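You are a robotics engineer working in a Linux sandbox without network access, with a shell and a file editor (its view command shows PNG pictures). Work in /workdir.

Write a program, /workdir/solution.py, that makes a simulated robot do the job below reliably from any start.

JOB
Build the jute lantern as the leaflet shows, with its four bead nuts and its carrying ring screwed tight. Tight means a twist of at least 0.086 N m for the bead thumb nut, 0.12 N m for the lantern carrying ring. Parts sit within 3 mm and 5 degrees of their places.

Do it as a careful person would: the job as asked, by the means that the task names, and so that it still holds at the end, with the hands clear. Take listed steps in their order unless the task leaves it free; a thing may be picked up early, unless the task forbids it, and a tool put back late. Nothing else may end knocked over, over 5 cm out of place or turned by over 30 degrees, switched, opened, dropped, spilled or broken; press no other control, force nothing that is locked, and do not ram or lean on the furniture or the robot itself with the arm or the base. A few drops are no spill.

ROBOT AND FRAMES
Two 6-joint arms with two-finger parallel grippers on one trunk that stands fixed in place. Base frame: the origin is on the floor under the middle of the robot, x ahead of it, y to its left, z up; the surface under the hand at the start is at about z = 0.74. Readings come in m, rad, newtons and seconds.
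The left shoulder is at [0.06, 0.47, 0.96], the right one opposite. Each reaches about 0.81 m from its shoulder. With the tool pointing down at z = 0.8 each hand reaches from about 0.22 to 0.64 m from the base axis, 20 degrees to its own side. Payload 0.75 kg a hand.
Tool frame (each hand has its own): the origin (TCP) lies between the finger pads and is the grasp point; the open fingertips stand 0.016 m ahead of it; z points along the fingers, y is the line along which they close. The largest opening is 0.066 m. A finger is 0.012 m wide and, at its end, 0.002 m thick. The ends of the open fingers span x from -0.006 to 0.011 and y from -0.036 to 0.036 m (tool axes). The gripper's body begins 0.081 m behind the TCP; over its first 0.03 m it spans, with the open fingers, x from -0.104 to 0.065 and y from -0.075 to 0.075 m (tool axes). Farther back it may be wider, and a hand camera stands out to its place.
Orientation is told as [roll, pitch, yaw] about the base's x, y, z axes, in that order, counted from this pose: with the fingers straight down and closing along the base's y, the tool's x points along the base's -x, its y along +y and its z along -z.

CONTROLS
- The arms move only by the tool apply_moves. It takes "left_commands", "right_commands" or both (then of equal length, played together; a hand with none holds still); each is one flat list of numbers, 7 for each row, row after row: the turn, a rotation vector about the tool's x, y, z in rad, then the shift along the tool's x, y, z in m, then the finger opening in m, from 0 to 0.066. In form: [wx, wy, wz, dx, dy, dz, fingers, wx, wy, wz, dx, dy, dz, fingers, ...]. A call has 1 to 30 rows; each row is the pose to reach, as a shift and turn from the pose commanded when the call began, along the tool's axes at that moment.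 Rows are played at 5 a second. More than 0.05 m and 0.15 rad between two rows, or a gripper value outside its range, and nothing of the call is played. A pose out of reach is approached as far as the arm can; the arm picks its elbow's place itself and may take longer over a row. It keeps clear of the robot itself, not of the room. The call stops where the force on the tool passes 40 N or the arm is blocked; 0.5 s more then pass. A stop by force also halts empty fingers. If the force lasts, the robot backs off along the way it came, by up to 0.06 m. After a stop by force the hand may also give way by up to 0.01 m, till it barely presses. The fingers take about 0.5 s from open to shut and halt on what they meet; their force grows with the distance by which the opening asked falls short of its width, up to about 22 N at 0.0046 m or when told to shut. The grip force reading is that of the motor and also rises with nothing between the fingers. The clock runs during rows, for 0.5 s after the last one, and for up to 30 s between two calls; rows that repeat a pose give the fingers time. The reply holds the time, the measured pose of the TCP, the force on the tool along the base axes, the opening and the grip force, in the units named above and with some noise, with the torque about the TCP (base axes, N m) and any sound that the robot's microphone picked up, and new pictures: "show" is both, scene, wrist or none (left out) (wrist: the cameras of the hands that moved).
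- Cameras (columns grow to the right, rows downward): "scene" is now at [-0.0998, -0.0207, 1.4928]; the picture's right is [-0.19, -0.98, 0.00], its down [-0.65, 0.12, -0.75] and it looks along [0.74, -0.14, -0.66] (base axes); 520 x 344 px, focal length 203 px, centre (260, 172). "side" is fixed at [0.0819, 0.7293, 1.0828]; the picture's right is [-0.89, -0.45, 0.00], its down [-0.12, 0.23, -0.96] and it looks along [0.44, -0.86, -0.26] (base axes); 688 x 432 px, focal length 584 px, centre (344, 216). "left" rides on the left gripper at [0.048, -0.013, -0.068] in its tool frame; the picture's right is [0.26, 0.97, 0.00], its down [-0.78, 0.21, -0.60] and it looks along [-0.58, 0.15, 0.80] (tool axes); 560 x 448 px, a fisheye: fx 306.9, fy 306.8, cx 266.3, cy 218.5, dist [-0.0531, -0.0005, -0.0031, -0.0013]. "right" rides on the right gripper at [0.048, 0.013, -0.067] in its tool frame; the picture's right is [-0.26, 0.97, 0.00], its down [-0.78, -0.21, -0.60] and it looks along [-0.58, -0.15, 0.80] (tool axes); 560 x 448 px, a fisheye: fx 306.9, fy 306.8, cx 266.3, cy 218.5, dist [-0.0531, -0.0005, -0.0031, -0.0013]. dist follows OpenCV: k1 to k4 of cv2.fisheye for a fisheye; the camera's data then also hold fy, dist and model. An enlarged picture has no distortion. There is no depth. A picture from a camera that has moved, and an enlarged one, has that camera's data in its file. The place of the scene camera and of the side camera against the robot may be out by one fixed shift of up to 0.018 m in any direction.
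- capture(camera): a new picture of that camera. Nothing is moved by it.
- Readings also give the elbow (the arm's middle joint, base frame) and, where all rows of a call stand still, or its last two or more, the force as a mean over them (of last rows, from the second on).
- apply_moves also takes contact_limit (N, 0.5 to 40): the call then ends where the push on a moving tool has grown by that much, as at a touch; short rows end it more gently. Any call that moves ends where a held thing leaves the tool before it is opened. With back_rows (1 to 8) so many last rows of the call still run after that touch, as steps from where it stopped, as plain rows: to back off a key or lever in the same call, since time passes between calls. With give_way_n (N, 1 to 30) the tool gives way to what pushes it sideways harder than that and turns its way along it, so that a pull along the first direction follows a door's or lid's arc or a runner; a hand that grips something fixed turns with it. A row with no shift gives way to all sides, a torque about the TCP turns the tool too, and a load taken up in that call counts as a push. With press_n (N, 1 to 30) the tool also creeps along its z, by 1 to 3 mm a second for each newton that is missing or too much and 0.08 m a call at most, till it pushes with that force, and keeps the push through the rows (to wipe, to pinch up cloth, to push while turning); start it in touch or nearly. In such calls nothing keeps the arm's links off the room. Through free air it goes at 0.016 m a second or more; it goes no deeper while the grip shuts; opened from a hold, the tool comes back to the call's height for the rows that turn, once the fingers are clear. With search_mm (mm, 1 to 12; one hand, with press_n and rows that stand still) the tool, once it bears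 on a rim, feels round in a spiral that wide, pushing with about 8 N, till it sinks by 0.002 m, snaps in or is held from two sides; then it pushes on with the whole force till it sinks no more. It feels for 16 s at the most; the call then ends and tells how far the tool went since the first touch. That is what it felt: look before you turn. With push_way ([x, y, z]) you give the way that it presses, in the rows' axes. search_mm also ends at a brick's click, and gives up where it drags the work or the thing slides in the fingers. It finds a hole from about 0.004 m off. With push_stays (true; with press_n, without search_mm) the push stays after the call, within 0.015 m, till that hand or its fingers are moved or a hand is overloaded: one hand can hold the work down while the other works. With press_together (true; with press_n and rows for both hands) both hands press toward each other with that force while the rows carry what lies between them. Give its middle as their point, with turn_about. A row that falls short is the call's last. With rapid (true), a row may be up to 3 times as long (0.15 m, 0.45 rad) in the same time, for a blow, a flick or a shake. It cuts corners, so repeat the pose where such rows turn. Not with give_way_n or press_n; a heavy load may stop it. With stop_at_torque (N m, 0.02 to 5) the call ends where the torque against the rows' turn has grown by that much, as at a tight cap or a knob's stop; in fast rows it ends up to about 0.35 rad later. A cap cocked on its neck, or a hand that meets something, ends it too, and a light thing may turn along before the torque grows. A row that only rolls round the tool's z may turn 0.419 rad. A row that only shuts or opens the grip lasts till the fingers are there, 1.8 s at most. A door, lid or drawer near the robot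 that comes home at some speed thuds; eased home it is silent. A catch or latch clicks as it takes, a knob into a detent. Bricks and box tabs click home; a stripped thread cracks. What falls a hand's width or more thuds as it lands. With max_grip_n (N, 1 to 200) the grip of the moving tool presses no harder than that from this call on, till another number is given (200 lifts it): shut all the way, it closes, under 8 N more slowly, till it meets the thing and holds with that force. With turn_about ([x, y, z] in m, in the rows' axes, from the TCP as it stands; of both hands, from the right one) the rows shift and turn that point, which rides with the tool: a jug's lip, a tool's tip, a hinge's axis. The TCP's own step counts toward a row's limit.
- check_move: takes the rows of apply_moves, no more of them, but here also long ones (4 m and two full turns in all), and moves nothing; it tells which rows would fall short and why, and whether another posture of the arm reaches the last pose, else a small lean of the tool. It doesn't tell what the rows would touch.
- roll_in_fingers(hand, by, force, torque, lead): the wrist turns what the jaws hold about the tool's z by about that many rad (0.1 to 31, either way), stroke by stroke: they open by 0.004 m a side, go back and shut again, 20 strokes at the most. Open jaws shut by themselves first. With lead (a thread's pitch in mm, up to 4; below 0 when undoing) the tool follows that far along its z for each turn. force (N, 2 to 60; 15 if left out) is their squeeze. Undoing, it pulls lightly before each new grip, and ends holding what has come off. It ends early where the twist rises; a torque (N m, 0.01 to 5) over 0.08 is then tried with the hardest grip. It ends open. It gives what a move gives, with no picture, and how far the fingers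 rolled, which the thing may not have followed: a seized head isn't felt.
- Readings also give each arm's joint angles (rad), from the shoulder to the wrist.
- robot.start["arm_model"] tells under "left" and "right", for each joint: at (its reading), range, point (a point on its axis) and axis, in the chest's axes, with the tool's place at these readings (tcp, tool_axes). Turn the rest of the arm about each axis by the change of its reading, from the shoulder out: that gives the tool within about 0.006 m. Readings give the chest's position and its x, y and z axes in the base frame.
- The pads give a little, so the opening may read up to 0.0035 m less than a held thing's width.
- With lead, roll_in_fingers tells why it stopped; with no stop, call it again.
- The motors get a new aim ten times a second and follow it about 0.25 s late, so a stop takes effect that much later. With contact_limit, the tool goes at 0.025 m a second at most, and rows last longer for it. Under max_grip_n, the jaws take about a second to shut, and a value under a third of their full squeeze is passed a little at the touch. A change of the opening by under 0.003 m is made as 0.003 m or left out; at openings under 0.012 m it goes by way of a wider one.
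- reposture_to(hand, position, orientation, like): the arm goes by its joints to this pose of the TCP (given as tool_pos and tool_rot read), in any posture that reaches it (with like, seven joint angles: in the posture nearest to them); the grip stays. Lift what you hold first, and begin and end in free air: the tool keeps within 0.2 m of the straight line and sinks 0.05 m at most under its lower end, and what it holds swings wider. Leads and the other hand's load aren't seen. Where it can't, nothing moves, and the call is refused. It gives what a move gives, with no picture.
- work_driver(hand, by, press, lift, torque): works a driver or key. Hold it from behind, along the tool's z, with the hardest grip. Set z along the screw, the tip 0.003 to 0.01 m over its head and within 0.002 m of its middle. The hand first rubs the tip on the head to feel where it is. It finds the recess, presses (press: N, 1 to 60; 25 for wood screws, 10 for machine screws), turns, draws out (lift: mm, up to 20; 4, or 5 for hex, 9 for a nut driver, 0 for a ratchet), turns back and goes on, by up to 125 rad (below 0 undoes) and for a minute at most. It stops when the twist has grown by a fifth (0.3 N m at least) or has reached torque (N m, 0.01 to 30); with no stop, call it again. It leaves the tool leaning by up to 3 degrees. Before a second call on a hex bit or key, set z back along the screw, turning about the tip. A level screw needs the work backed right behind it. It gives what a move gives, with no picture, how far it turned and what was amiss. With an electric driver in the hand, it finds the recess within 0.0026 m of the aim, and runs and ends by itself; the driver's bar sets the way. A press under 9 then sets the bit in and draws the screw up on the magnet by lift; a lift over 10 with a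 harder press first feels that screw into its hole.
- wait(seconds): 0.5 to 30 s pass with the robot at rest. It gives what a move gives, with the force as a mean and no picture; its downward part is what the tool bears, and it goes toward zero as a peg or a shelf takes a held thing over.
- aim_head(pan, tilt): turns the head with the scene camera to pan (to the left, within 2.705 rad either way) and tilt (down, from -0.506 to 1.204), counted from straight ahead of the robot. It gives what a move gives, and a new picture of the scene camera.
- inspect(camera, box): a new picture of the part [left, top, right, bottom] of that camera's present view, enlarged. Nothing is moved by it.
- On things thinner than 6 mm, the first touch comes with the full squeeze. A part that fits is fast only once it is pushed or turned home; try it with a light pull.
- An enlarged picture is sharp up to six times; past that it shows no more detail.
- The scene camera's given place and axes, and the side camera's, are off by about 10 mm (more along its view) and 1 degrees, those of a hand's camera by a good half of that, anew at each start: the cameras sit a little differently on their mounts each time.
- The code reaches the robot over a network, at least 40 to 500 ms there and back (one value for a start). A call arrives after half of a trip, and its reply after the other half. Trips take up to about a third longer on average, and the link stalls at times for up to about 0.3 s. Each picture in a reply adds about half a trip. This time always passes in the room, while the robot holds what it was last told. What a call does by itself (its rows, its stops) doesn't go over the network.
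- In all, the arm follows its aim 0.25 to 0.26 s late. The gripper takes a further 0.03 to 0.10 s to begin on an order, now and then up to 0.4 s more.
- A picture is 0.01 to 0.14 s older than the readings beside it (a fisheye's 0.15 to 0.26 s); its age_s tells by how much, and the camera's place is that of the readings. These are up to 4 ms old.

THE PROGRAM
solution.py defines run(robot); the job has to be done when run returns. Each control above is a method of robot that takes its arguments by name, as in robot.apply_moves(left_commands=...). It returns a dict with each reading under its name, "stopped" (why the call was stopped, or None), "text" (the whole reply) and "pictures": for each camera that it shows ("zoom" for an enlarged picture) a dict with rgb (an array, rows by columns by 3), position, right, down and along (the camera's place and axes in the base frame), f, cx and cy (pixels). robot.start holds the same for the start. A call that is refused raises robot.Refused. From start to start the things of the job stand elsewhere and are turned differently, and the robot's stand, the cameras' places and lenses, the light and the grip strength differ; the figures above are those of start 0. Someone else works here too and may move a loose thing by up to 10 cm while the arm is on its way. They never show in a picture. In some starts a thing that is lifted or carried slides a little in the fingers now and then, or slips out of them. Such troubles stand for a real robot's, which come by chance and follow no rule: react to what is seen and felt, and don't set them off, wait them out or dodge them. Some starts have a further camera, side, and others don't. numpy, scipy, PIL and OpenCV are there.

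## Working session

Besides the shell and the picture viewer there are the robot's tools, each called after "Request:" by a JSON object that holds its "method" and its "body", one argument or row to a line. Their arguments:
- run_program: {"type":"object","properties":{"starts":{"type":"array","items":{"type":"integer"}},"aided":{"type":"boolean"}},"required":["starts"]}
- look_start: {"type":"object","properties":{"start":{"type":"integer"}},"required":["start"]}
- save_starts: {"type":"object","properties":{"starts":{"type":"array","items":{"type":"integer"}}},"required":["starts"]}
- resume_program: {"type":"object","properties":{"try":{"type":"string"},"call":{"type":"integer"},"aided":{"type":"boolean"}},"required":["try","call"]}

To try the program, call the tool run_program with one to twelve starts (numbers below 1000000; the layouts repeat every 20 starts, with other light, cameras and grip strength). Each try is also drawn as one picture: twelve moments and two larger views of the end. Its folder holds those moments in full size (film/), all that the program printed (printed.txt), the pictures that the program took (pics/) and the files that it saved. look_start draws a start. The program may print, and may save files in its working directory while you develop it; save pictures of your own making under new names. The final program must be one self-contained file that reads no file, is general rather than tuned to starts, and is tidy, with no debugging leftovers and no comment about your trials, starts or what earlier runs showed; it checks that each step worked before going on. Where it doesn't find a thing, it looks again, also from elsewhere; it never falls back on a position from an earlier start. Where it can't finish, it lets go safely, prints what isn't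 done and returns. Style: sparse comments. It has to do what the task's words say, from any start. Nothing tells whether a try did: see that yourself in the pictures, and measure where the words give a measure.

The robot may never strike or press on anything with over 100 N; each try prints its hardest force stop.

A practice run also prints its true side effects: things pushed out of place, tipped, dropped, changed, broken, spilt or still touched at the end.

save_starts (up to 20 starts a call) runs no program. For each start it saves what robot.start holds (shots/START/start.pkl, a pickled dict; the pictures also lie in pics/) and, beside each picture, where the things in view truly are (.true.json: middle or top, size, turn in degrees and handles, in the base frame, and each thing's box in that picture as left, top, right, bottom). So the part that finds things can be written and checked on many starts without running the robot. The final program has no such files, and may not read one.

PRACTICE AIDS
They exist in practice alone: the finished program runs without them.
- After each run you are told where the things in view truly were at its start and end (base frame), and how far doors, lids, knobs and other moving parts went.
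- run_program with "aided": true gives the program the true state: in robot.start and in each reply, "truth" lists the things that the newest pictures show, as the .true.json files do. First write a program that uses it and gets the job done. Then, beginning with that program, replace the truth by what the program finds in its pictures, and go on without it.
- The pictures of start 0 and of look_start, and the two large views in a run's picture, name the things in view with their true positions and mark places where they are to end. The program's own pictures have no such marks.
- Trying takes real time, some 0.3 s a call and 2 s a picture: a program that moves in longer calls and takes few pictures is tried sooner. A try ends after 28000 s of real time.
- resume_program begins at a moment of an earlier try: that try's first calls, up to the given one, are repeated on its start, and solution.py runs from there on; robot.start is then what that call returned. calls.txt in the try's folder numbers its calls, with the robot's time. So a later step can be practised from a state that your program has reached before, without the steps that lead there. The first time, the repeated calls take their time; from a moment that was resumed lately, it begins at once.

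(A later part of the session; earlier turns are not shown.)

```bash
cd /workdir && cat src/d_arm.py src/e_cell.py
```

```text
# ---------------------------------------------------------------- the arms

SHOULDER, UPPER_ARM, FOREARM, TOOL = vec(0.06, -0.47, 0.96), vec(0.0597, 0, 0.3), 0.3, 0.1997
JOINT_LOW, JOINT_HIGH = vec(-2.6, -1.6, 0.42, -2.9, 0.15, -2.95), vec(2.6, 1.18, 2.9, 2.9, 2.12, 2.95)
LEVERS = vec(0.75, 0.75, 0.5, 0.25, 0.25, 0.2)
TOOL_DOWN = np.diag([-1.0, 1.0, -1.0])
OPEN = 0.066
# Spread of the joints' zero points, of the arm's footing and of the tool's seat, which the cameras then measure.
ARM_DOUBT = np.r_[vec(1, 1, 1, 2.5, 2.5, 2.5, 0.8, 0.8, 1.5) * DEG, [15 * MM] * 3, [0.5 * DEG] * 3, [1.2 * MM] * 3]


def pointing(heading, tilt, lean=0.0):
    """Tool axes with the fingers tilted from straight down toward the heading and closing across it."""
    return rot_z(heading) @ rot_x(lean) @ rot_y(np.pi - tilt)


def links(side, q):
    """Frames of the upper arm, the forearm and the tool in the robot's frame."""
    q = np.moveaxis(q, -1, 0)
    upper = frame(rot_z(side * q[0]) @ rot_y(q[1]), SHOULDER * [1, side, 1])
    fore = upper @ frame(rot_y(q[2]) @ rot_z(side * q[3]), UPPER_ARM)
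    R = rot_y(q[4]) @ rot_z(side * q[5])
    return upper, fore, fore @ frame(R, UP * FOREARM + R[..., 2] * TOOL)


def joints_at(side, T):
    x, y, z = np.moveaxis(T[..., :3, 3] - TOOL * T[..., :3, 2] - SHOULDER * [1, side, 1], -1, 0)
    upper, crook, heading = norm(UPPER_ARM), np.arctan2(UPPER_ARM[0], UPPER_ARM[2]), np.arctan2(y, x)
    bend = np.arccos(np.clip((x * x + y * y + z * z - upper ** 2 - FOREARM ** 2) / (2 * upper * FOREARM), -1, 1))
    rise = np.arctan2(np.hypot(x, y), z) - np.arctan2(FOREARM * np.sin(bend), upper + FOREARM * np.cos(bend))
    M = rot_y(-rise - bend) @ rot_z(-heading) @ T[..., :3, :3]
    return np.stack([side * heading, rise - crook, bend + crook, side * np.arctan2(M[..., 1, 2], M[..., 0, 2]),
                     np.arccos(np.clip(M[..., 2, 2], -1, 1)), side * np.arctan2(M[..., 2, 1], -M[..., 2, 0])], -1)


def leeway(q):
    """How far the joints are from their nearest limit; below zero where the pose is out of reach."""
    return np.minimum(q - JOINT_LOW, JOINT_HIGH - q).min(-1)


def resampled(path, step):
    """The joint path in rows no longer than step (metres at the hand)."""
    lengths = np.r_[0, np.cumsum(norm(np.diff(path, axis=0) * LEVERS, axis=1))]
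    marks = np.linspace(0, lengths[-1], int(lengths[-1] / step) + 2)
    return np.stack([np.interp(marks, lengths, column) for column in np.transpose(path)], 1)


class Eye:
    def __init__(self, robot, name):
        self.robot, self.name, self.lens = robot, name, Lens(robot.start['pictures'][name])

    def whole(self, camera):
        return View(self.robot.capture(camera=self.name)['pictures'][self.name], camera)

    def close_up(self, camera, point, radius):
        """An enlarged view round the point, if the camera has it in sight."""
        local, size = carry(inv(camera.T), point[None]), self.lens.size
        middle = self.lens.project(local)
        half = np.maximum(size / size.min() * radius * self.lens.f / norm(local), size / 12)
        if local[0, 2] < 0 or not self.lens.shows(middle)[0] or half[0] > 0.3 * size[0]:
            return []
        middle = np.clip(middle[0], half, size - half)
        reply = self.robot.inspect(camera=self.name, box=np.r_[middle - half, middle + half].tolist())
        return [View(reply['pictures']['zoom'], camera)]


class Head(Eye):
    def __init__(self, robot):
        super().__init__(robot, 'scene')
        self.pose = None

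    def camera(self):
        return Body(self.name, self.pose.T, cov=self.pose.cov + spread(0.005, 0.005, 0.05, 0.05))

    def saw(self, camera):
        self.pose = camera


class Arm(Eye):
    def __init__(self, robot, name):
        super().__init__(robot, name)
        self.side = 1 if name == 'right' else -1
        self.footing, self.errors, self.doubt, self.sights = frame(), np.zeros(18), np.diag(ARM_DOUBT ** 2), []
        self.base, self.seat, self.lag = frame(), frame(), np.zeros((3, 6))
        self.held, self.grip, self.gap = None, None, OPEN
        self.read(robot.start)
        self.command = self.q
        self.given_mount = inv(links(self.side, self.q)[2]) @ given_pose(robot.start['pictures'][name])
        self.mount = Body(name, self.given_mount, cov=spread(0.7, 0.7, 4.5, 6))
        self.spheres = hand_spheres(self.side)
        self.shapes = [make_finger(1), make_finger(-1), make_blocks(palm_boxes(self.side)),
                       make_blocks([((-30, -30, -25), (30, 30, 300))]), make_blocks([((-30, -35, 0), (85, 35, 330))])]

    def read(self, reply):
        R = Rotation.from_euler('xyz', reply[self.name + '_tool_rot']).as_matrix() @ TOOL_DOWN
        self.q = joints_at(self.side, frame(R, reply[self.name + '_tool_pos']))
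        self.opening, self.moment = reply[self.name + '_finger_gap'], vec(*reply[self.name + '_moment'])
        if self.held:
            self.held.T = self.hand() @ self.grip

    def frames(self, q):
        upper, fore, tool = links(self.side, q + self.errors[:6])
        return self.base @ upper, self.base @ fore, self.base @ tool @ self.seat

    def hand(self, q=None):
        return self.frames(self.q if q is None else q)[2]

    def solve(self, T):
        return joints_at(self.side, inv(self.base) @ T @ inv(self.seat)) - self.errors[:6]

    def bodies(self, q=None, gap=None):
        upper, fore, hand = self.frames(self.q if q is None else q)
        half = (self.opening if gap is None else gap) / 2
        poses = [hand @ at(0, half, 0), hand @ at(0, -half, 0), hand, fore, upper]
        return [Body(self.name, T, shape) for T, shape in zip(poses, self.shapes)]

    def hull(self, q, gap, load=None):
        """Spheres that cover the forearm, the hand and its load at each of these joint angles."""
        _, fore, hand = self.frames(q)
        rows = self.spheres if load is None else np.r_[self.spheres, np.insert(load, 4, 0, 1)]
        points = carry(hand, rows[:, :3]) + (hand[:, :3, 1] * np.reshape(gap, (-1, 1)))[:, None] * rows[:, 4:]
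        points = np.concatenate([points, carry(fore, np.outer(np.linspace(0, FOREARM, 9), UP))], 1)
        return np.concatenate([points, np.broadcast_to(np.r_[rows[:, 3], [0.045] * 9][:, None], (*points.shape[:2], 1))], 2)

    def load(self):
        if self.held:
            return np.c_[carry(self.grip, self.held.shape.spheres[:, :3]), self.held.shape.spheres[:, 3]]

    def take(self, part):
        self.held, self.grip = part, inv(self.hand()) @ part.T

    def camera_at(self, errors, q):
        base, seat = nudged(frame(), errors[6:12]) @ self.footing, nudged(frame(), errors[12:])
        return base @ links(self.side, q + errors[:6])[2] @ seat @ self.mount.T

    def sensitivity(self, q):
        now = self.camera_at(self.errors, q)
        return now, np.stack([twist_between(now, self.camera_at(self.errors + step, q)) for step in np.eye(18) * 1e-5], -1) / 1e-5

    def camera(self):
        T, J = self.sensitivity(self.q)
        return Body(self.name, T, cov=J @ self.doubt @ J.T + spread(0.12, 0.12, 0.6, 0.6))

    def saw(self, camera):
        self.sights.append((self.q, camera.T, camera.cov))
        self.calibrate()

    def calibrate(self):
        """Fits the arm's errors to where its camera was seen to be, trusting recent and nearby sights most."""
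        if self.sights:
            q, seen, cov = (np.array(column) for column in zip(*self.sights[-60:]))
            remote = np.minimum(norm((q - q[-1]) * LEVERS, axis=1) / 0.1 + 0.15 * np.arange(len(q))[::-1], 1)
            weights = np.linalg.inv(2 * cov + spread(0.1, 0.1, 0.5, 0.5) * (0.01 + remote ** 2)[:, None, None])
            for _ in range(4):
                now, J = self.sensitivity(q)
                miss = twist_between(now, seen)
                W = weights / (1 + np.einsum('ni,nij,nj->n', miss, weights, miss) / 200)[:, None, None]
                self.doubt = np.linalg.inv(np.einsum('nia,nij,njb->ab', J, W, J) + np.diag(ARM_DOUBT ** -2))
                self.errors = self.errors + self.doubt @ (np.einsum('nia,nij,nj->a', J, W, miss) - self.errors / ARM_DOUBT ** 2)
        self.base, self.seat = nudged(frame(), self.errors[6:12]) @ self.footing, nudged(frame(), self.errors[12:])

    def trail(self, q, way):
        """By how much friction and weight keep each joint off its command when it moves this way (-1, 0 or 1)."""
        weight = 2.35e-3 * (6.8 * np.sin(q[1] + 0.2) + 4.05 * np.sin(q[1] + q[2]) + 0.3)
        middle = vec(-0.7e-3, 6.5e-3 + weight, 7e-3, 0, 1.5e-3, 0)
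        half = vec(2.7e-3, 3.5e-3 + abs(weight), 7e-3, 3e-3, 4.5e-3, 3e-3)
        low, high = middle - half + self.lag[1], middle + half + self.lag[-1]
        return (low + high) / 2 - way * (high - low) / 2

    def send(self, commands, gap, **options):
        poses = links(self.side, np.r_[[self.command], commands])[2]
        steps = twist_between(poses[:-1], poses[1:])
        counts = np.maximum(norm(steps[:, :3], axis=1) / 0.145, norm(steps[:, 3:], axis=1) / 0.048).astype(int) + 1
        commands = np.concatenate([np.linspace(a, b, n + 1)[1:] for a, b, n in zip([self.command, *commands], commands, counts)])
        gaps = np.repeat(gap + 0 * counts, counts)
        for first in range(0, len(commands), 30):
            some, gap = commands[first:first + 30], gaps[first:first + 30]
            poses = inv(links(self.side, self.command)[2]) @ links(self.side, some)[2]
            rows = np.c_[turn_vector(poses[:, :3, :3]), poses[:, :3, 3], gap]
            reply = self.robot.apply_moves(**{self.name + '_commands': rows.ravel().tolist()}, **options)
            self.command, self.gap = some[-1], gap[-1]
            self.read(reply)
            if reply['stopped']:
                if 'now the measured' in reply['stopped']:
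                    self.command = self.q
                raise Stopped(f'the {self.name} arm was {reply["stopped"]}')

    def play(self, path, free=True, rest=0, gap=None, **options):
        """Runs through the joint path, commanding each joint ahead by what its friction holds it back."""
        steps = np.diff(np.r_[[self.q], path], axis=0)
        moving = np.abs(steps).sum(0) > vec(0.3, 0.3, 0.5, 1.5, 1.2, 1.5) * 1e-3
        ways = np.sign(steps) * moving
        commands = [q - self.trail(q, way) for q, way in zip(path, ways)]
        gap = self.gap if gap is None else np.pad(gap, (1, rest), 'edge')
        self.send(np.array([self.q - self.trail(self.q, 0.7 * ways[0])] + commands + commands[-1:] * rest), gap, **options)
        if free:
            for j, way in enumerate(ways[-1].astype(int)):
                if way and np.all(ways[-3:, j] == way):
                    miss = np.clip(self.q[j] - path[-1][j], -6e-3, 6e-3)
                    self.lag[way, j] = np.clip(self.lag[way, j] + 0.3 * miss, -0.015, 0.015)

    def slide(self, goal, step=0.012, free=True, rest=0):
        """Moves the hand along a straight line."""
        start = self.hand()
        twist = twist_between(start, goal)
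        count = int(max(norm(twist[3:]), 0.15 * norm(twist[:3])) / step) + 1
        path = self.solve(between(start, goal, np.arange(1, count + 1) / count))
        if leeway(path).min() < -0.08 or np.abs(np.diff(np.r_[[self.q], path], axis=0)).max() > 0.8:
            raise Trouble(f'the {self.name} arm does not reach that far')
        self.play(path, free, rest)

    def set_gap(self, gap, rest=0, **options):
        self.send(np.array([self.command] * (1 + rest)), float(np.clip(gap, 0, OPEN)), **options)

    def sync(self, q):
        """Goes there by the joints, which also makes the commanded pose known."""
        T = links(self.side, q)[2]
        reply = self.robot.reposture_to(hand=self.name, position=T[:3, 3].tolist(), like=np.insert(q, 2, 0).tolist(),
                                        orientation=Rotation.from_matrix(T[:3, :3] @ TOOL_DOWN).as_euler('xyz').tolist())
        self.command = q
        self.read(reply)

# ---------------------------------------------------------------- the workplace: routes and looks

HOME = vec(0.1, -0.6, 1.95, 0, 1.6, 0)


def grid(*axes):
    return [a.ravel() for a in np.meshgrid(*axes, indexing='ij')]


def found_share(result):
    return sum(share * count for share, count in result) / max(sum(count for _, count in result), 1)


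class Cell:
    """Everything is kept in the kit's frame, whose origin lies on the mat under the middle of the lantern's base."""

    def __init__(self, robot):
        self.robot, self.head = robot, Head(robot)
        self.arms = [Arm(robot, 'right'), Arm(robot, 'left')]
        self.shapes = {name: make(DIM) for name, make in MAKERS.items()}
        self.bench = Body('bench', frame(), self.shapes['bench'])
        self.base = Body('base', frame(), self.shapes['base'], spread(0.01, 0.2, 0.3, 0.02))
        self.landmarks, self.parts, self.built = [self.bench, self.base], [], self.base.riders
        self.leaflet = Body('leaflet', frame(), make_leaflet())
        self.trunk = Body('trunk', frame(), make_blocks([((-300, -620, 0), (185, 620, 845)), ((-200, -120, 0), (20, 120, 1600))]))

    def stand_at(self, T):
        """Sets where the robot's own frame lies, as far as the head camera tells."""
        self.trunk.T = T
        for arm in self.arms:
            arm.footing = T
            arm.calibrate()

    def other(self, arm):
        return self.arms[1 - self.arms.index(arm)]

    def things(self):
        return self.landmarks + self.parts + [self.leaflet] + self.arms[0].bodies() + self.arms[1].bodies()

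    def obstacles(self, arm, skip=(), with_other=True):
        things = [thing for thing in self.landmarks + self.parts if thing not in skip and thing is not arm.held]
        return things + [self.leaflet, self.trunk] + (self.other(arm).bodies() if with_other else [])

    def route(self, arm, goal, gap, wide):
        """A joint path that keeps clear of all things, timed by how much room it has; None if there is none."""
        def away(q):
            return norm((q[:, None] - ends) * LEVERS, axis=2)

        def room(q):
            widest = gaps + (gaps.max() - gaps) * np.clip(away(q) / 0.03 - 1, 0, 1)
            return clearance(arm.hull(q, widest.min(1), load), things, 0.045)

        def spare(q):
            return room(q) - np.minimum(tight - 0.3 * np.abs(tight) - MM + 7 * wide * away(q), wide).min(1)

        ends, gaps = np.array([arm.q, goal]), np.maximum(vec(arm.gap, gap), arm.opening if arm.held else 0)
        load, things = arm.load(), self.obstacles(arm)
        tight, random = room(ends), np.random.default_rng(1)
        nodes = [ends, [HOME]]
        for q, T in zip(ends, arm.hand(ends)):
            back, up = grid([0, 0.04, 0.09, 0.15], [0, 0.03, 0.07, 0.13, 0.2])
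            nodes.append(arm.solve(shifted(T, np.outer(up, UP) - np.outer(back, T[:3, 2])))[1:])
            lift, fold = grid([0.07, 0.15, 0.3], [0, 0.2, 0.5])
            nodes.append(q + np.outer(lift, [0, -1, 0, 0, 0.7, 0]) + np.outer(fold, [0, -0.7, 1, 0, -0.3, 0]))
        nodes = np.concatenate(nodes)
        pairs, mix = nodes[random.integers(len(nodes), size=(2, 50))], random.random((50, 6))
        nodes = np.r_[nodes, pairs[0] * mix + pairs[1] * (1 - mix) + random.normal(size=(50, 6)) * 0.1]
        nodes = np.r_[ends, nodes[2:][leeway(nodes[2:]) > 0]]
        nodes = nodes[np.r_[True, True, spare(nodes[2:]) > 0]]
        cost, checked = norm((nodes[:, None] - nodes) * LEVERS, axis=2) + 0.03, set()
        while len(checked) < 200:
            far, before = dijkstra(cost, indices=0, return_predecessors=True)
            if not np.isfinite(far[1]):
                break
            way = [1]
            while way[0]:
                way.insert(0, before[way[0]])
            for edge in zip(way, way[1:]):
                if edge not in checked:
                    checked.add(edge)
                    if spare(resampled(nodes[list(edge)], 0.015)).min() < 0:
                        cost[edge] = cost[edge[::-1]] = np.inf
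                        break
            else:
                path = resampled(nodes[way], 0.01)
                left = np.linspace(0.01 * len(path), 0, len(path))
                pace = np.clip(np.minimum(0.9 * room(path), 0.012 + 0.5 * left), 0.008, 0.04)
                times = np.r_[0, np.cumsum(norm(np.diff(path, axis=0) * LEVERS, axis=1) / pace[1:])]
                marks = np.linspace(0, times[-1], int(times[-1]) + 2)[1:]
                return np.stack([np.interp(marks, times, column) for column in path.T], 1)

    def travel(self, arm, goal, gap=None, rest=3):
        """Goes there by a free way, and changes the opening once the fingers are in the clear."""
        gap = arm.gap if gap is None else gap
        for wide in (0.022, 0.011, 0.005):
            path = self.route(arm, goal, gap, wide)
            if path is not None:
                gone = norm((path - arm.q) * LEVERS, axis=1)
                return arm.play(path, rest=rest, gap=np.where(np.maximum.accumulate(gone) < min(0.06, gone[-1] / 2), arm.gap, gap))
        raise Trouble(f'the {arm.name} arm finds no free way')

    def park(self, arm):
        if np.abs(arm.q - HOME).max() > 0.1:
            self.travel(arm, HOME, rest=0)

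    def in_sight(self, eye, points, things):
        """The share of the points that nothing hides from there."""
        distance = norm(points - eye, axis=1)
        return np.mean(cast(eye, unit(points - eye), things)[0] > distance)

    def viewpoint(self, arm, target, radius, wish, skip=(), near=0.14):
        """Joint angles from which the hand's camera sees the target; wish rates heading, elevation and distance."""
        heading, rise, far = grid(np.arange(-180, 180, 15) * DEG, vec(12, 22, 34, 47, 60, 72) * DEG, near + vec(0, 0.05, 0.11, 0.18, 0.27, 0.38))
        R = pointing(heading, np.pi / 2 - rise - 0.9)
        eyes = target - far[:, None] * np.c_[np.cos(heading) * np.cos(rise), np.sin(heading) * np.cos(rise), -np.sin(rise)]
        q = arm.solve(frame(R, eyes - R @ arm.mount.p))
        cost = wish(heading, rise, far) + 0.5 * norm((q - arm.q) * LEVERS, axis=1) + np.where(leeway(q) > 0.03, 0, np.inf)
        best = np.argsort(cost)[:min(np.isfinite(cost).sum(), 120)]
        if len(best):
            best = best[clearance(arm.hull(q[best], arm.opening, arm.load()), self.obstacles(arm), 0.04) > 0.03][:40]
        points = target + radius * np.r_[circle(8), [UP]]
        things = self.obstacles(arm, skip)
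        cost = [cost[k] + 2 * (1 - self.in_sight(eyes[k], points, things)) for k in best]
        return q[best[np.argmin(cost)]] if len(best) else None

    def look(self, eyes, subjects=(), spots=(), starts=12):
        """Measures the cameras' and the subjects' poses; returns how much of each subject's outline was found."""
        things, views, cameras = self.things(), [], [eye.camera() for eye in eyes]
        for eye, camera in zip(eyes, cameras):
            if eye is not self.head:
                views.append(eye.whole(camera))
                if np.trace(camera.cov[3:, 3:]) > (4 * MM) ** 2:
                    camera.cov = 2 * camera.cov
                    fit(views[-1:], things, [camera], self.landmarks, starts=64, rounds=6)
                    camera.cov = 9 * camera.cov + spread(0.15, 0.15, 0.8, 0.8)
            for point, radius in spots:
                views += eye.close_up(camera, point, radius)
        self.base.cov = self.base.cov + spread(0.005, 0.02, 0.04, 0.01)
        known = self.landmarks + [part for part in self.built if part not in subjects]
        result = fit(views, things, [*cameras, self.base, *subjects], [*known, *subjects], starts=starts)
        self.views, self.quality = views, found_share([result[thing] for thing in known])
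        if self.quality > 0.3:
            for eye, camera in zip(eyes, cameras):
                eye.saw(camera)
        for arm in self.arms:
            if arm.held in subjects:
                arm.take(arm.held)
        return [result[subject] for subject in subjects]

    def jostled(self, lean=0.02):
        """The base has some play in its cradle, and may have used it."""
        self.base.cov = spread(lean, 0.5, 0.7, 0.02 + lean)

    def find_mount(self, arm):
        """Places the hand's camera against the fingers that it sees."""
        fingers = [Body('finger', at(0, way * arm.opening / 2, 0), shape) for way, shape in zip((1, -1), arm.shapes)]
        trial = Body(arm.name, arm.mount.T, cov=arm.mount.cov)
        result = fit([arm.whole(trial)], fingers, [trial], starts=64, rounds=6)
        if found_share(result.values()) > 0.6:
            arm.mount.T, arm.mount.cov = trial.T, 4 * trial.cov + spread(0.1, 0.1, 0.2, 0.2)
            arm.calibrate()
        return found_share(result.values())
```

```bash
cd /workdir && cat src/g_grips.py src/h_hands.py
```

```text
# ---------------------------------------------------------------- grips, and the choice among them

TIP = vec(3.9, 0, 16) * MM


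def spins(count):
    return frame(rot_z(np.arange(count) * 2 * np.pi / count))


class Grips:
    """Ways to hold a kind of part: the hand's pose in the part's frame, the width held and the way to come from."""

    def __init__(self, shape):
        self.box = np.array([shape.corners.min(0), shape.corners.max(0)])
        self.T, self.away = np.zeros((0, 4, 4)), np.zeros((0, 3))
        self.width, self.spare, self.back, self.cost = [], [], [], []

    def add(self, R, point, past, width, cost, spare=14, away=None):
        """The fingertips go past the point by so many mm, and open wider than the part by spare."""
        n = len(R)
        tip = np.asarray(point) * MM + R[:, :, 2] * np.reshape(past, (-1, 1)) * MM
        away = -R[:, :, 2] if away is None else np.tile(away, (n, 1))
        inside = np.where(away > 0, self.box[1] - tip, tip - self.box[0]) + 5 * MM * np.abs(R[:, :, 0])
        back = (inside / np.maximum(np.abs(away), 1e-6)).min(1) + 0.02
        self.T, self.away = np.r_[self.T, frame(R, tip - R @ TIP)], np.r_[self.away, away]
        self.width, self.spare = np.r_[self.width, np.zeros(n) + width * MM], np.r_[self.spare, np.zeros(n) + spare * MM]
        self.back, self.cost = np.r_[self.back, back], np.r_[self.cost, np.zeros(n) + cost]
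        return self

    def gap(self, j):
        return np.minimum(self.width[j] + self.spare[j], OPEN)


def tilts(limit, step=7):
    return np.arange(-(limit // step), limit // step + 1) * step * DEG


def make_grips(shapes):
    grips = {kind: Grips(shape) for kind, shape in shapes.items()}
    tilt, lean = grid(tilts(63), tilts(10, 5))
    grips['socket'].add(pointing(0, tilt, lean), (0, 0, 12), 2, 50, 0.4 * tilt ** 2 + 12 * lean ** 2, spare=12)
    tilt, way = grid(tilts(63), [-1, 1])
    grips['socket'].add(pointing(0, tilt), np.outer(way, [0, 23, 0]) + [0, 0, 12], 2, 6, 1.5 + 0.4 * tilt ** 2, spare=9, away=UP)
    tilt, lean, height = grid(tilts(70), tilts(10, 5), [20, 31])
    grips['candle'].add(pointing(0, tilt, lean), np.outer(height, UP), 2, 38, 0.4 * tilt ** 2 + 12 * lean ** 2, spare=12)
    tilt = tilts(70)
    grips['candle'].add(pointing(0, tilt), (0, 0, 46), 3, 6, 2 + 0.4 * tilt ** 2)
    heading, tilt, height = grid(np.arange(8) * 45 * DEG, tilts(77), [40, 55, 70, 85, 95])
    corner = np.abs(np.sin(2 * heading))
    grips['post'].add(pointing(heading, tilt), np.outer(height, UP), 8, 20 + 8.3 * corner,
                      0.4 * tilt ** 2 + 1.5 * corner + ((height - 75) / 60) ** 2)
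    tilt, along, height = grid(tilts(84), [-30, -18, 0, 18, 30], [78, 90])
    grips['panel'].add(pointing(np.pi / 2, tilt), np.c_[0 * along, along, height], 5, 5, 0.4 * tilt ** 2 + (along / 45) ** 2, spare=11)
    tilt, way, height = grid(vec(49, 63, 77, 91) * DEG, [-1, 1], [45, 62])
    grips['panel'].add(pointing(np.pi / 2, way * tilt), np.c_[0 * way, -30 * way, height], 5, 5, 0.6 + 0.4 * tilt ** 2, spare=11)
    tilt, way, along = grid(tilts(63), [-1, 1], [-14, 0, 14])
    grips['plate'].add(pointing(0, tilt), np.c_[along, way * 46.75, 0 * way + 3], 1, 30.3, 0.4 * tilt ** 2 + (along / 20) ** 2, away=UP)
    tilt = tilts(70)
    grips['roof'].add(pointing(0, tilt), (0, 0, 61), 2, 30, 0.4 * tilt ** 2)
    grips['nut'].add(pointing(0, tilt), (0, 0, 0), 3.5, 20.5, 0.4 * tilt ** 2)
    grips['nut'].add(pointing(0, tilt), (0, 0, 0), 1.0, 20.5, 1 + 0.4 * tilt ** 2, spare=9)
    tilt = tilts(70, 10)
    grips['turn nut'] = Grips(shapes['nut']).add(pointing(0, tilt), (0, 0, 0.5), 3.5, 20.5, 0.5 * tilt ** 2, spare=9)
    grips['ring'].add(pointing(np.pi / 2, tilt), (0, 0, DIM['ring_z']), 3, 2 * (DIM['ring'] + DIM['ring_t']), 0.4 * tilt ** 2)
    return grips


TURNS = dict(socket=spins(36), candle=spins(36), post=spins(1), panel=spins(2), plate=spins(4), roof=spins(36), nut=spins(24),
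             ring=spins(2))


class Stage:
    """The cost of each grip on a part at each of its poses, for one arm; room for the hand is checked on demand."""

    def __init__(self, arm, grips, poses, rise, things, spare=1.0):
        self.arm, self.grips, self.poses, self.things = arm, grips, poses, things
        self.gap = np.minimum(grips.width + grips.spare * spare, OPEN)
        T = poses[:, None] @ grips.T
        back = grips.away * grips.back[:, None] @ np.swapaxes(poses[:, :3, :3], 1, 2)
        self.q = np.stack([arm.solve(shifted(T, step)) for step in (0, back, back / 2, UP * rise, UP * rise / 3)])
        free = leeway(self.q).min(0)
        steady = np.abs(self.q - self.q[0]).max((0, 3)) < 1.2
        self.cost = np.where((free > 0) & steady, 0.5 * np.exp(-np.abs(free) / 0.12) + 0.03 * self.q[0, ..., 3] ** 2, np.inf)
        self.checked = ~np.isfinite(self.cost)
        self.room = np.zeros(self.cost.shape)

    def check(self, bound, count=150):
        """Checks the entries with the lowest bound on the whole plan's cost."""
        bound = np.where(self.checked, np.inf, bound)
        k, j = np.unravel_index(np.argsort(bound, axis=None)[:min(np.isfinite(bound).sum(), count)], bound.shape)
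        room = np.full(len(k), 0.012)
        for n, q in enumerate(self.q):
            live = room > 0.5 * MM
            if live.any():
                gap = self.gap[j[live]] if n < 3 else self.grips.width[j[live]]
                room[live] = np.minimum(room[live], clearance(self.arm.hull(q[k[live], j[live]], gap), self.things, 0.012))
        self.cost[k, j] += np.where(room > 0.5 * MM, 3 * np.exp(-np.abs(room) / (2 * MM)), np.inf)
        self.checked[k, j], self.room[k, j] = True, room


def cheapest(*stages, limit=np.inf):
    """The cheapest grip that serves all the stages: its cost, its index and the pose to use at each stage."""
    for _ in range(40):
        lows = [stage.cost.min(0) for stage in stages]
        total = stages[0].grips.cost + sum(lows)
        j = int(total.argmin())
        picks = [int(stage.cost[:, j].argmin()) for stage in stages]
        if not total[j] < limit:
            break
        if all(stage.checked[k, j] for stage, k in zip(stages, picks)):
            return total[j], j, picks
        for stage, low in zip(stages, lows):
            stage.check(stage.cost + total - np.where(np.isfinite(low), low, 0))
    return np.inf, None, None

# ---------------------------------------------------------------- basic skills

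class Place:
    """Where a part belongs: pose() tells it, and the part can catch at the mouths, given as heights over it."""

    def __init__(self, name, pose, mouths, guides=(), slack=1.3):
        self.name, self.pose, self.guides = name, pose, list(guides)
        self.mouths, self.slack = [mouth * MM for mouth in mouths], slack * MM


class Worker(Cell):
    def __init__(self, robot):
        super().__init__(robot)
        self.grips = make_grips(self.shapes)

    def tune(self, arm):
        """Learns the arm's errors from a few looks at the base."""
        target, good = vec(-0.02, -0.03 * arm.side, 0.03), 0
        for n, (heading, rise) in enumerate([(35, 50), (5, 30), (85, 35), (45, 70), (50, 22), (20, 45), (70, 55), (30, 35)]):
            def wish(h, r, far):
                return 4 * wrap(h - heading * DEG * arm.side) ** 2 + 6 * (r - rise * DEG) ** 2 + 4 * far

            q = self.viewpoint(arm, target, 0.05, wish, self.landmarks, near=0.33 if n == 0 else 0.2)
            if q is None:
                continue
            self.travel(arm, q, (0.05, 0.016, OPEN, 0.03)[n % 4])
            self.look([arm], spots=[(target, 0.1)])
            good += self.quality > 0.4
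            if n < 3 or np.trace(arm.mount.cov[3:, 3:]) > (2 * MM) ** 2:
                self.find_mount(arm)
            if good == 5:
                return
        if good < 3:
            raise Trouble(f'the {arm.name} hand camera does not make out the base')

    def adjust(self, arm, goal, point, tolerance, tries=5):
        """Trims the hand until the point that it carries (given where it is to be) is within tolerance across."""
        local = carry(inv(goal), point)
        for _ in range(tries):
            hand = arm.hand()
            miss, askew = point - carry(hand, local), norm(twist_between(hand, goal)[:3])
            if norm(miss[:2]) < tolerance and abs(miss[2]) < tolerance + MM and askew < 0.8 * DEG:
                return True
            arm.slide(goal if askew > 0.5 * DEG else shifted(hand, miss))
        return False

    def spot(self, part):
        return carry(part.T, part.shape.middle), 1.15 * part.shape.radius + 4 * MM

    def check_hold(self, arm, eyes, spots, also=()):
        """Measures how the held part sits; between flat pads it can slide two ways and pivot."""
        part, hand = arm.held, arm.hand()
        x, y, z = hand[:3, :3].T
        ways = vec([*y, *np.cross(y, part.p - carry(hand, TIP))], [0, 0, 0, *x], [0, 0, 0, *z]).T * [2.5 * DEG, 2.5 * MM, 2.5 * MM]
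        for wide in (1, 16):
            part.cov = wide * (ways @ ways.T + spread(0.8, 0.8, 0.6, 0.6))
            for body in also:
                body.cov = spread(0.2, 1, 0.4, 0.3)
            (share, count), *_ = self.look(eyes, [part, *also], spots, starts=16 * int(np.sqrt(wide)))
            if share > 0.5:
                return
        if share < 0.3 and count > 8:
            raise Trouble(f'the {part.name} is not in the {arm.name} hand as it should be')

    def reach(self, arm, part, grips, j):
        """Brings the open fingers round the part."""
        away = part.T[:3, :3] @ grips.away[j]
        self.travel(arm, arm.solve(shifted(part.T @ grips.T[j], away * grips.back[j])), grips.gap(j))
        part.cov = spread(1, 3, 2.5, 1.2)
        (share, count), = self.look([arm], [part], [self.spot(part)])
        if share < 0.3 or count < 10:
            raise Trouble(f'the {part.name} is not where it was')
        T = part.T @ grips.T[j]
        near = shifted(T, away * (grips.back[j] - 0.018))
        arm.slide(near)
        self.adjust(arm, near, carry(near, TIP), 1.0 * MM, 3)
        arm.slide(T, 0.005, free=False)
        self.adjust(arm, T, carry(T, TIP), 1.2 * MM, 2)

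    def pick(self, arm, part, j, turn_by, rise):
        grips, giver = self.grips[part.name], self.other(arm)
        part.T = part.T @ turn_by
        if giver.held is part:
            giver.take(part)
        self.reach(arm, part, grips, j)
        arm.set_gap(0, rest=1)
        note('grip', part.name, arm.opening / MM, grips.width[j] / MM, twist_between(part.T @ grips.T[j], arm.hand()) / U)
        if abs(arm.opening + MM - grips.width[j]) > 3 * MM:
            raise Trouble(f'the grip missed the {part.name}')
        arm.take(part)
        arm.grip[1, 3] = inv(grips.T[j])[1, 3]
        arm.choice = j
        if giver.held is part:
            self.let_go(giver)
        else:
            arm.slide(shifted(arm.hand(), UP * rise), 0.006, rest=3)
        part.cov = spread(2.5, 2.5, 1.5, 1.5)
        self.look([arm], [part], [self.spot(part)])

    def let_go(self, arm):
        """Opens as wide as there is room for, and backs off until the fingers are clear."""
        grips, j, hand = self.grips[arm.held.name], arm.choice, arm.hand()
        back = hand[:3, :3] @ (grips.away[j] @ grips.T[j, :3, :3]) * grips.back[j]
        q, things = arm.solve(shifted(hand, np.outer([0, 0.5, 1], back))), self.obstacles(arm)
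        gaps = np.minimum(grips.width[j] + grips.spare[j] * vec(2, 1.5, 1, 0.75), OPEN)
        roomy = [gap for gap in gaps if clearance(arm.hull(q, gap), things, 0.01).min() > 3 * MM]
        arm.play([arm.q], free=False)
        arm.held = None
        arm.set_gap(roomy[0] if roomy else grips.width[j] + 0.5 * grips.spare[j])
        arm.slide(shifted(hand, back), 0.007, rest=3)

    def watch(self, arm, point, radius, skip):
        """Brings the idle hand's camera to see the point across the working hand's line of sight."""
        helper, way = self.other(arm), point - arm.camera().p

        def wish(heading, rise, far):
            return 1.2 * np.cos(heading - np.arctan2(way[1], way[0])) ** 2 + 4 * far + 1.5 * (rise - 0.55) ** 2

        q = self.viewpoint(helper, point, radius, wish, skip, near=0.19)
        if q is None:
            return [arm, self.head]
        self.travel(helper, q)
        return [arm, helper, self.head]

    def bring(self, arm, T, tolerance):
        return self.adjust(arm, T @ inv(arm.grip), T[:3, 3], tolerance)

    def lower(self, arm, T, step=0.003):
        arm.slide(T @ inv(arm.grip), step, free=False, rest=2)

    def insert(self, arm, place, turn_by):
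        """Lowers the held part to its place in short steps, pecking at each mouth and wherever else it catches."""
        part, first = arm.held, place.mouths[0]
        radius = max(0.03, 1.1 * norm(part.shape.corners[:, :2], axis=1).max())

        def over(height, misses=0):
            aside = 0.45 * MM * np.sqrt(misses // 2) * vec(np.cos(2.4 * misses), np.sin(2.4 * misses), 0)
            return shifted(place.pose() @ turn_by @ at(0, 0, 0, 0.4 * MM / part.shape.width * (0, 1, -1)[misses % 3]), aside + UP * height)

        if norm((part.p - over(0)[:3, 3])[:2]) > 8 * MM:
            self.travel(arm, arm.solve(over(first + 0.014) @ inv(arm.grip)))
        eyes = self.watch(arm, over(first)[:3, 3], 0.7 * radius, [part, self.base, *place.guides])
        misses, due, guided = 0, np.inf, False
        for _ in range(50):
            spot = over(0)[:3, 3] + UP * np.clip(part.p[2] - over(0)[2, 3] - 5 * MM, 0, first)
            self.check_hold(arm, [arm] if guided else eyes, [] if guided else [(spot, radius)], () if guided else place.guides)
            height = part.p[2] - over(0)[2, 3]
            note('insert', part.name, 'h', height / MM, 'due', due / MM, 'misses', misses, twist_between(over(height), part.T)[:5] / U[:5], arm.moment)
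            if height < place.slack:
                return
            mouth = max([m for m in place.mouths if m < height + 2 * MM], default=0)
            if height > due:
                misses, mouth = misses + 1, max(mouth, height)
                if misses > 14:
                    break
                self.jostled()
                arm.slide(over(mouth + 4 * MM) @ inv(arm.grip), 0.004)
            elif height < due < np.inf and not guided:
                misses = 0
            if height > mouth + 20 * MM or not mouth:
                aim = max(height - 26 * MM, mouth + 4 * MM if mouth else -3 * MM)
                due, guided = max(aim + 6 * MM, place.slack) if aim > 0 else place.slack, aim > mouth + 16 * MM
                self.lower(arm, over(aim))
            else:
                self.bring(arm, over(mouth + 2.5 * MM, misses), 0.5 * MM)
                due, guided = max(mouth - 2 * MM, place.slack), False
                self.lower(arm, over(max(mouth - 6 * MM, -3 * MM), misses))
        raise Trouble(f'the {part.name} does not go in')

    def set_down(self, arm, T):
        part = arm.held
        self.travel(arm, arm.solve(shifted(T, UP * 0.018) @ inv(arm.grip)))
        self.check_hold(arm, [arm, self.head], [self.spot(part)])
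        self.bring(arm, shifted(T, UP * 0.005), 2 * MM)
        self.lower(arm, shifted(T, -UP * 0.003))
        self.let_go(arm)
        part.T, part.cov = T, spread(1, 3, 2.5, 0.5)
        self.look([arm], [part], [self.spot(part)])

    def arc(self, arm, part):
        """The best sweep of the hand round the upright part: its cost, the grip and the headings, falling."""
        grips, things = self.grips['turn ' + part.name], self.obstacles(arm, [part], False)
        headings = np.arange(180, -540, -6) * DEG
        best = (np.inf, None, None)
        for j, T in enumerate(grips.T):
            poses = frame(rot_z(headings[:60]), part.p) @ T
            q = arm.solve(poses)
            fine = (leeway(q) > 0.04) & (np.abs(q - np.roll(q, 1, 0)).max(1) < 0.25)
            fine &= leeway(arm.solve(shifted(poses, -poses[:, :3, 2] * grips.back[j]))) > 0
            if fine.any():
                fine[fine] = clearance(arm.hull(q[fine], grips.gap(j)), things, 0.01) > 2 * MM
            edges = np.flatnonzero(np.diff(np.r_[0, fine, fine, 0].astype(int))).reshape(-1, 2)
            for start, end in edges:
                spare = max(end - start - 37, 0) // 2
                if end - start > 6:
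                    best = min(best, (grips.cost[j] + 20 / (end - start - 2 * spare - 1), j, headings[start + spare:end - spare]), key=lambda x: x[0])
        return best
```

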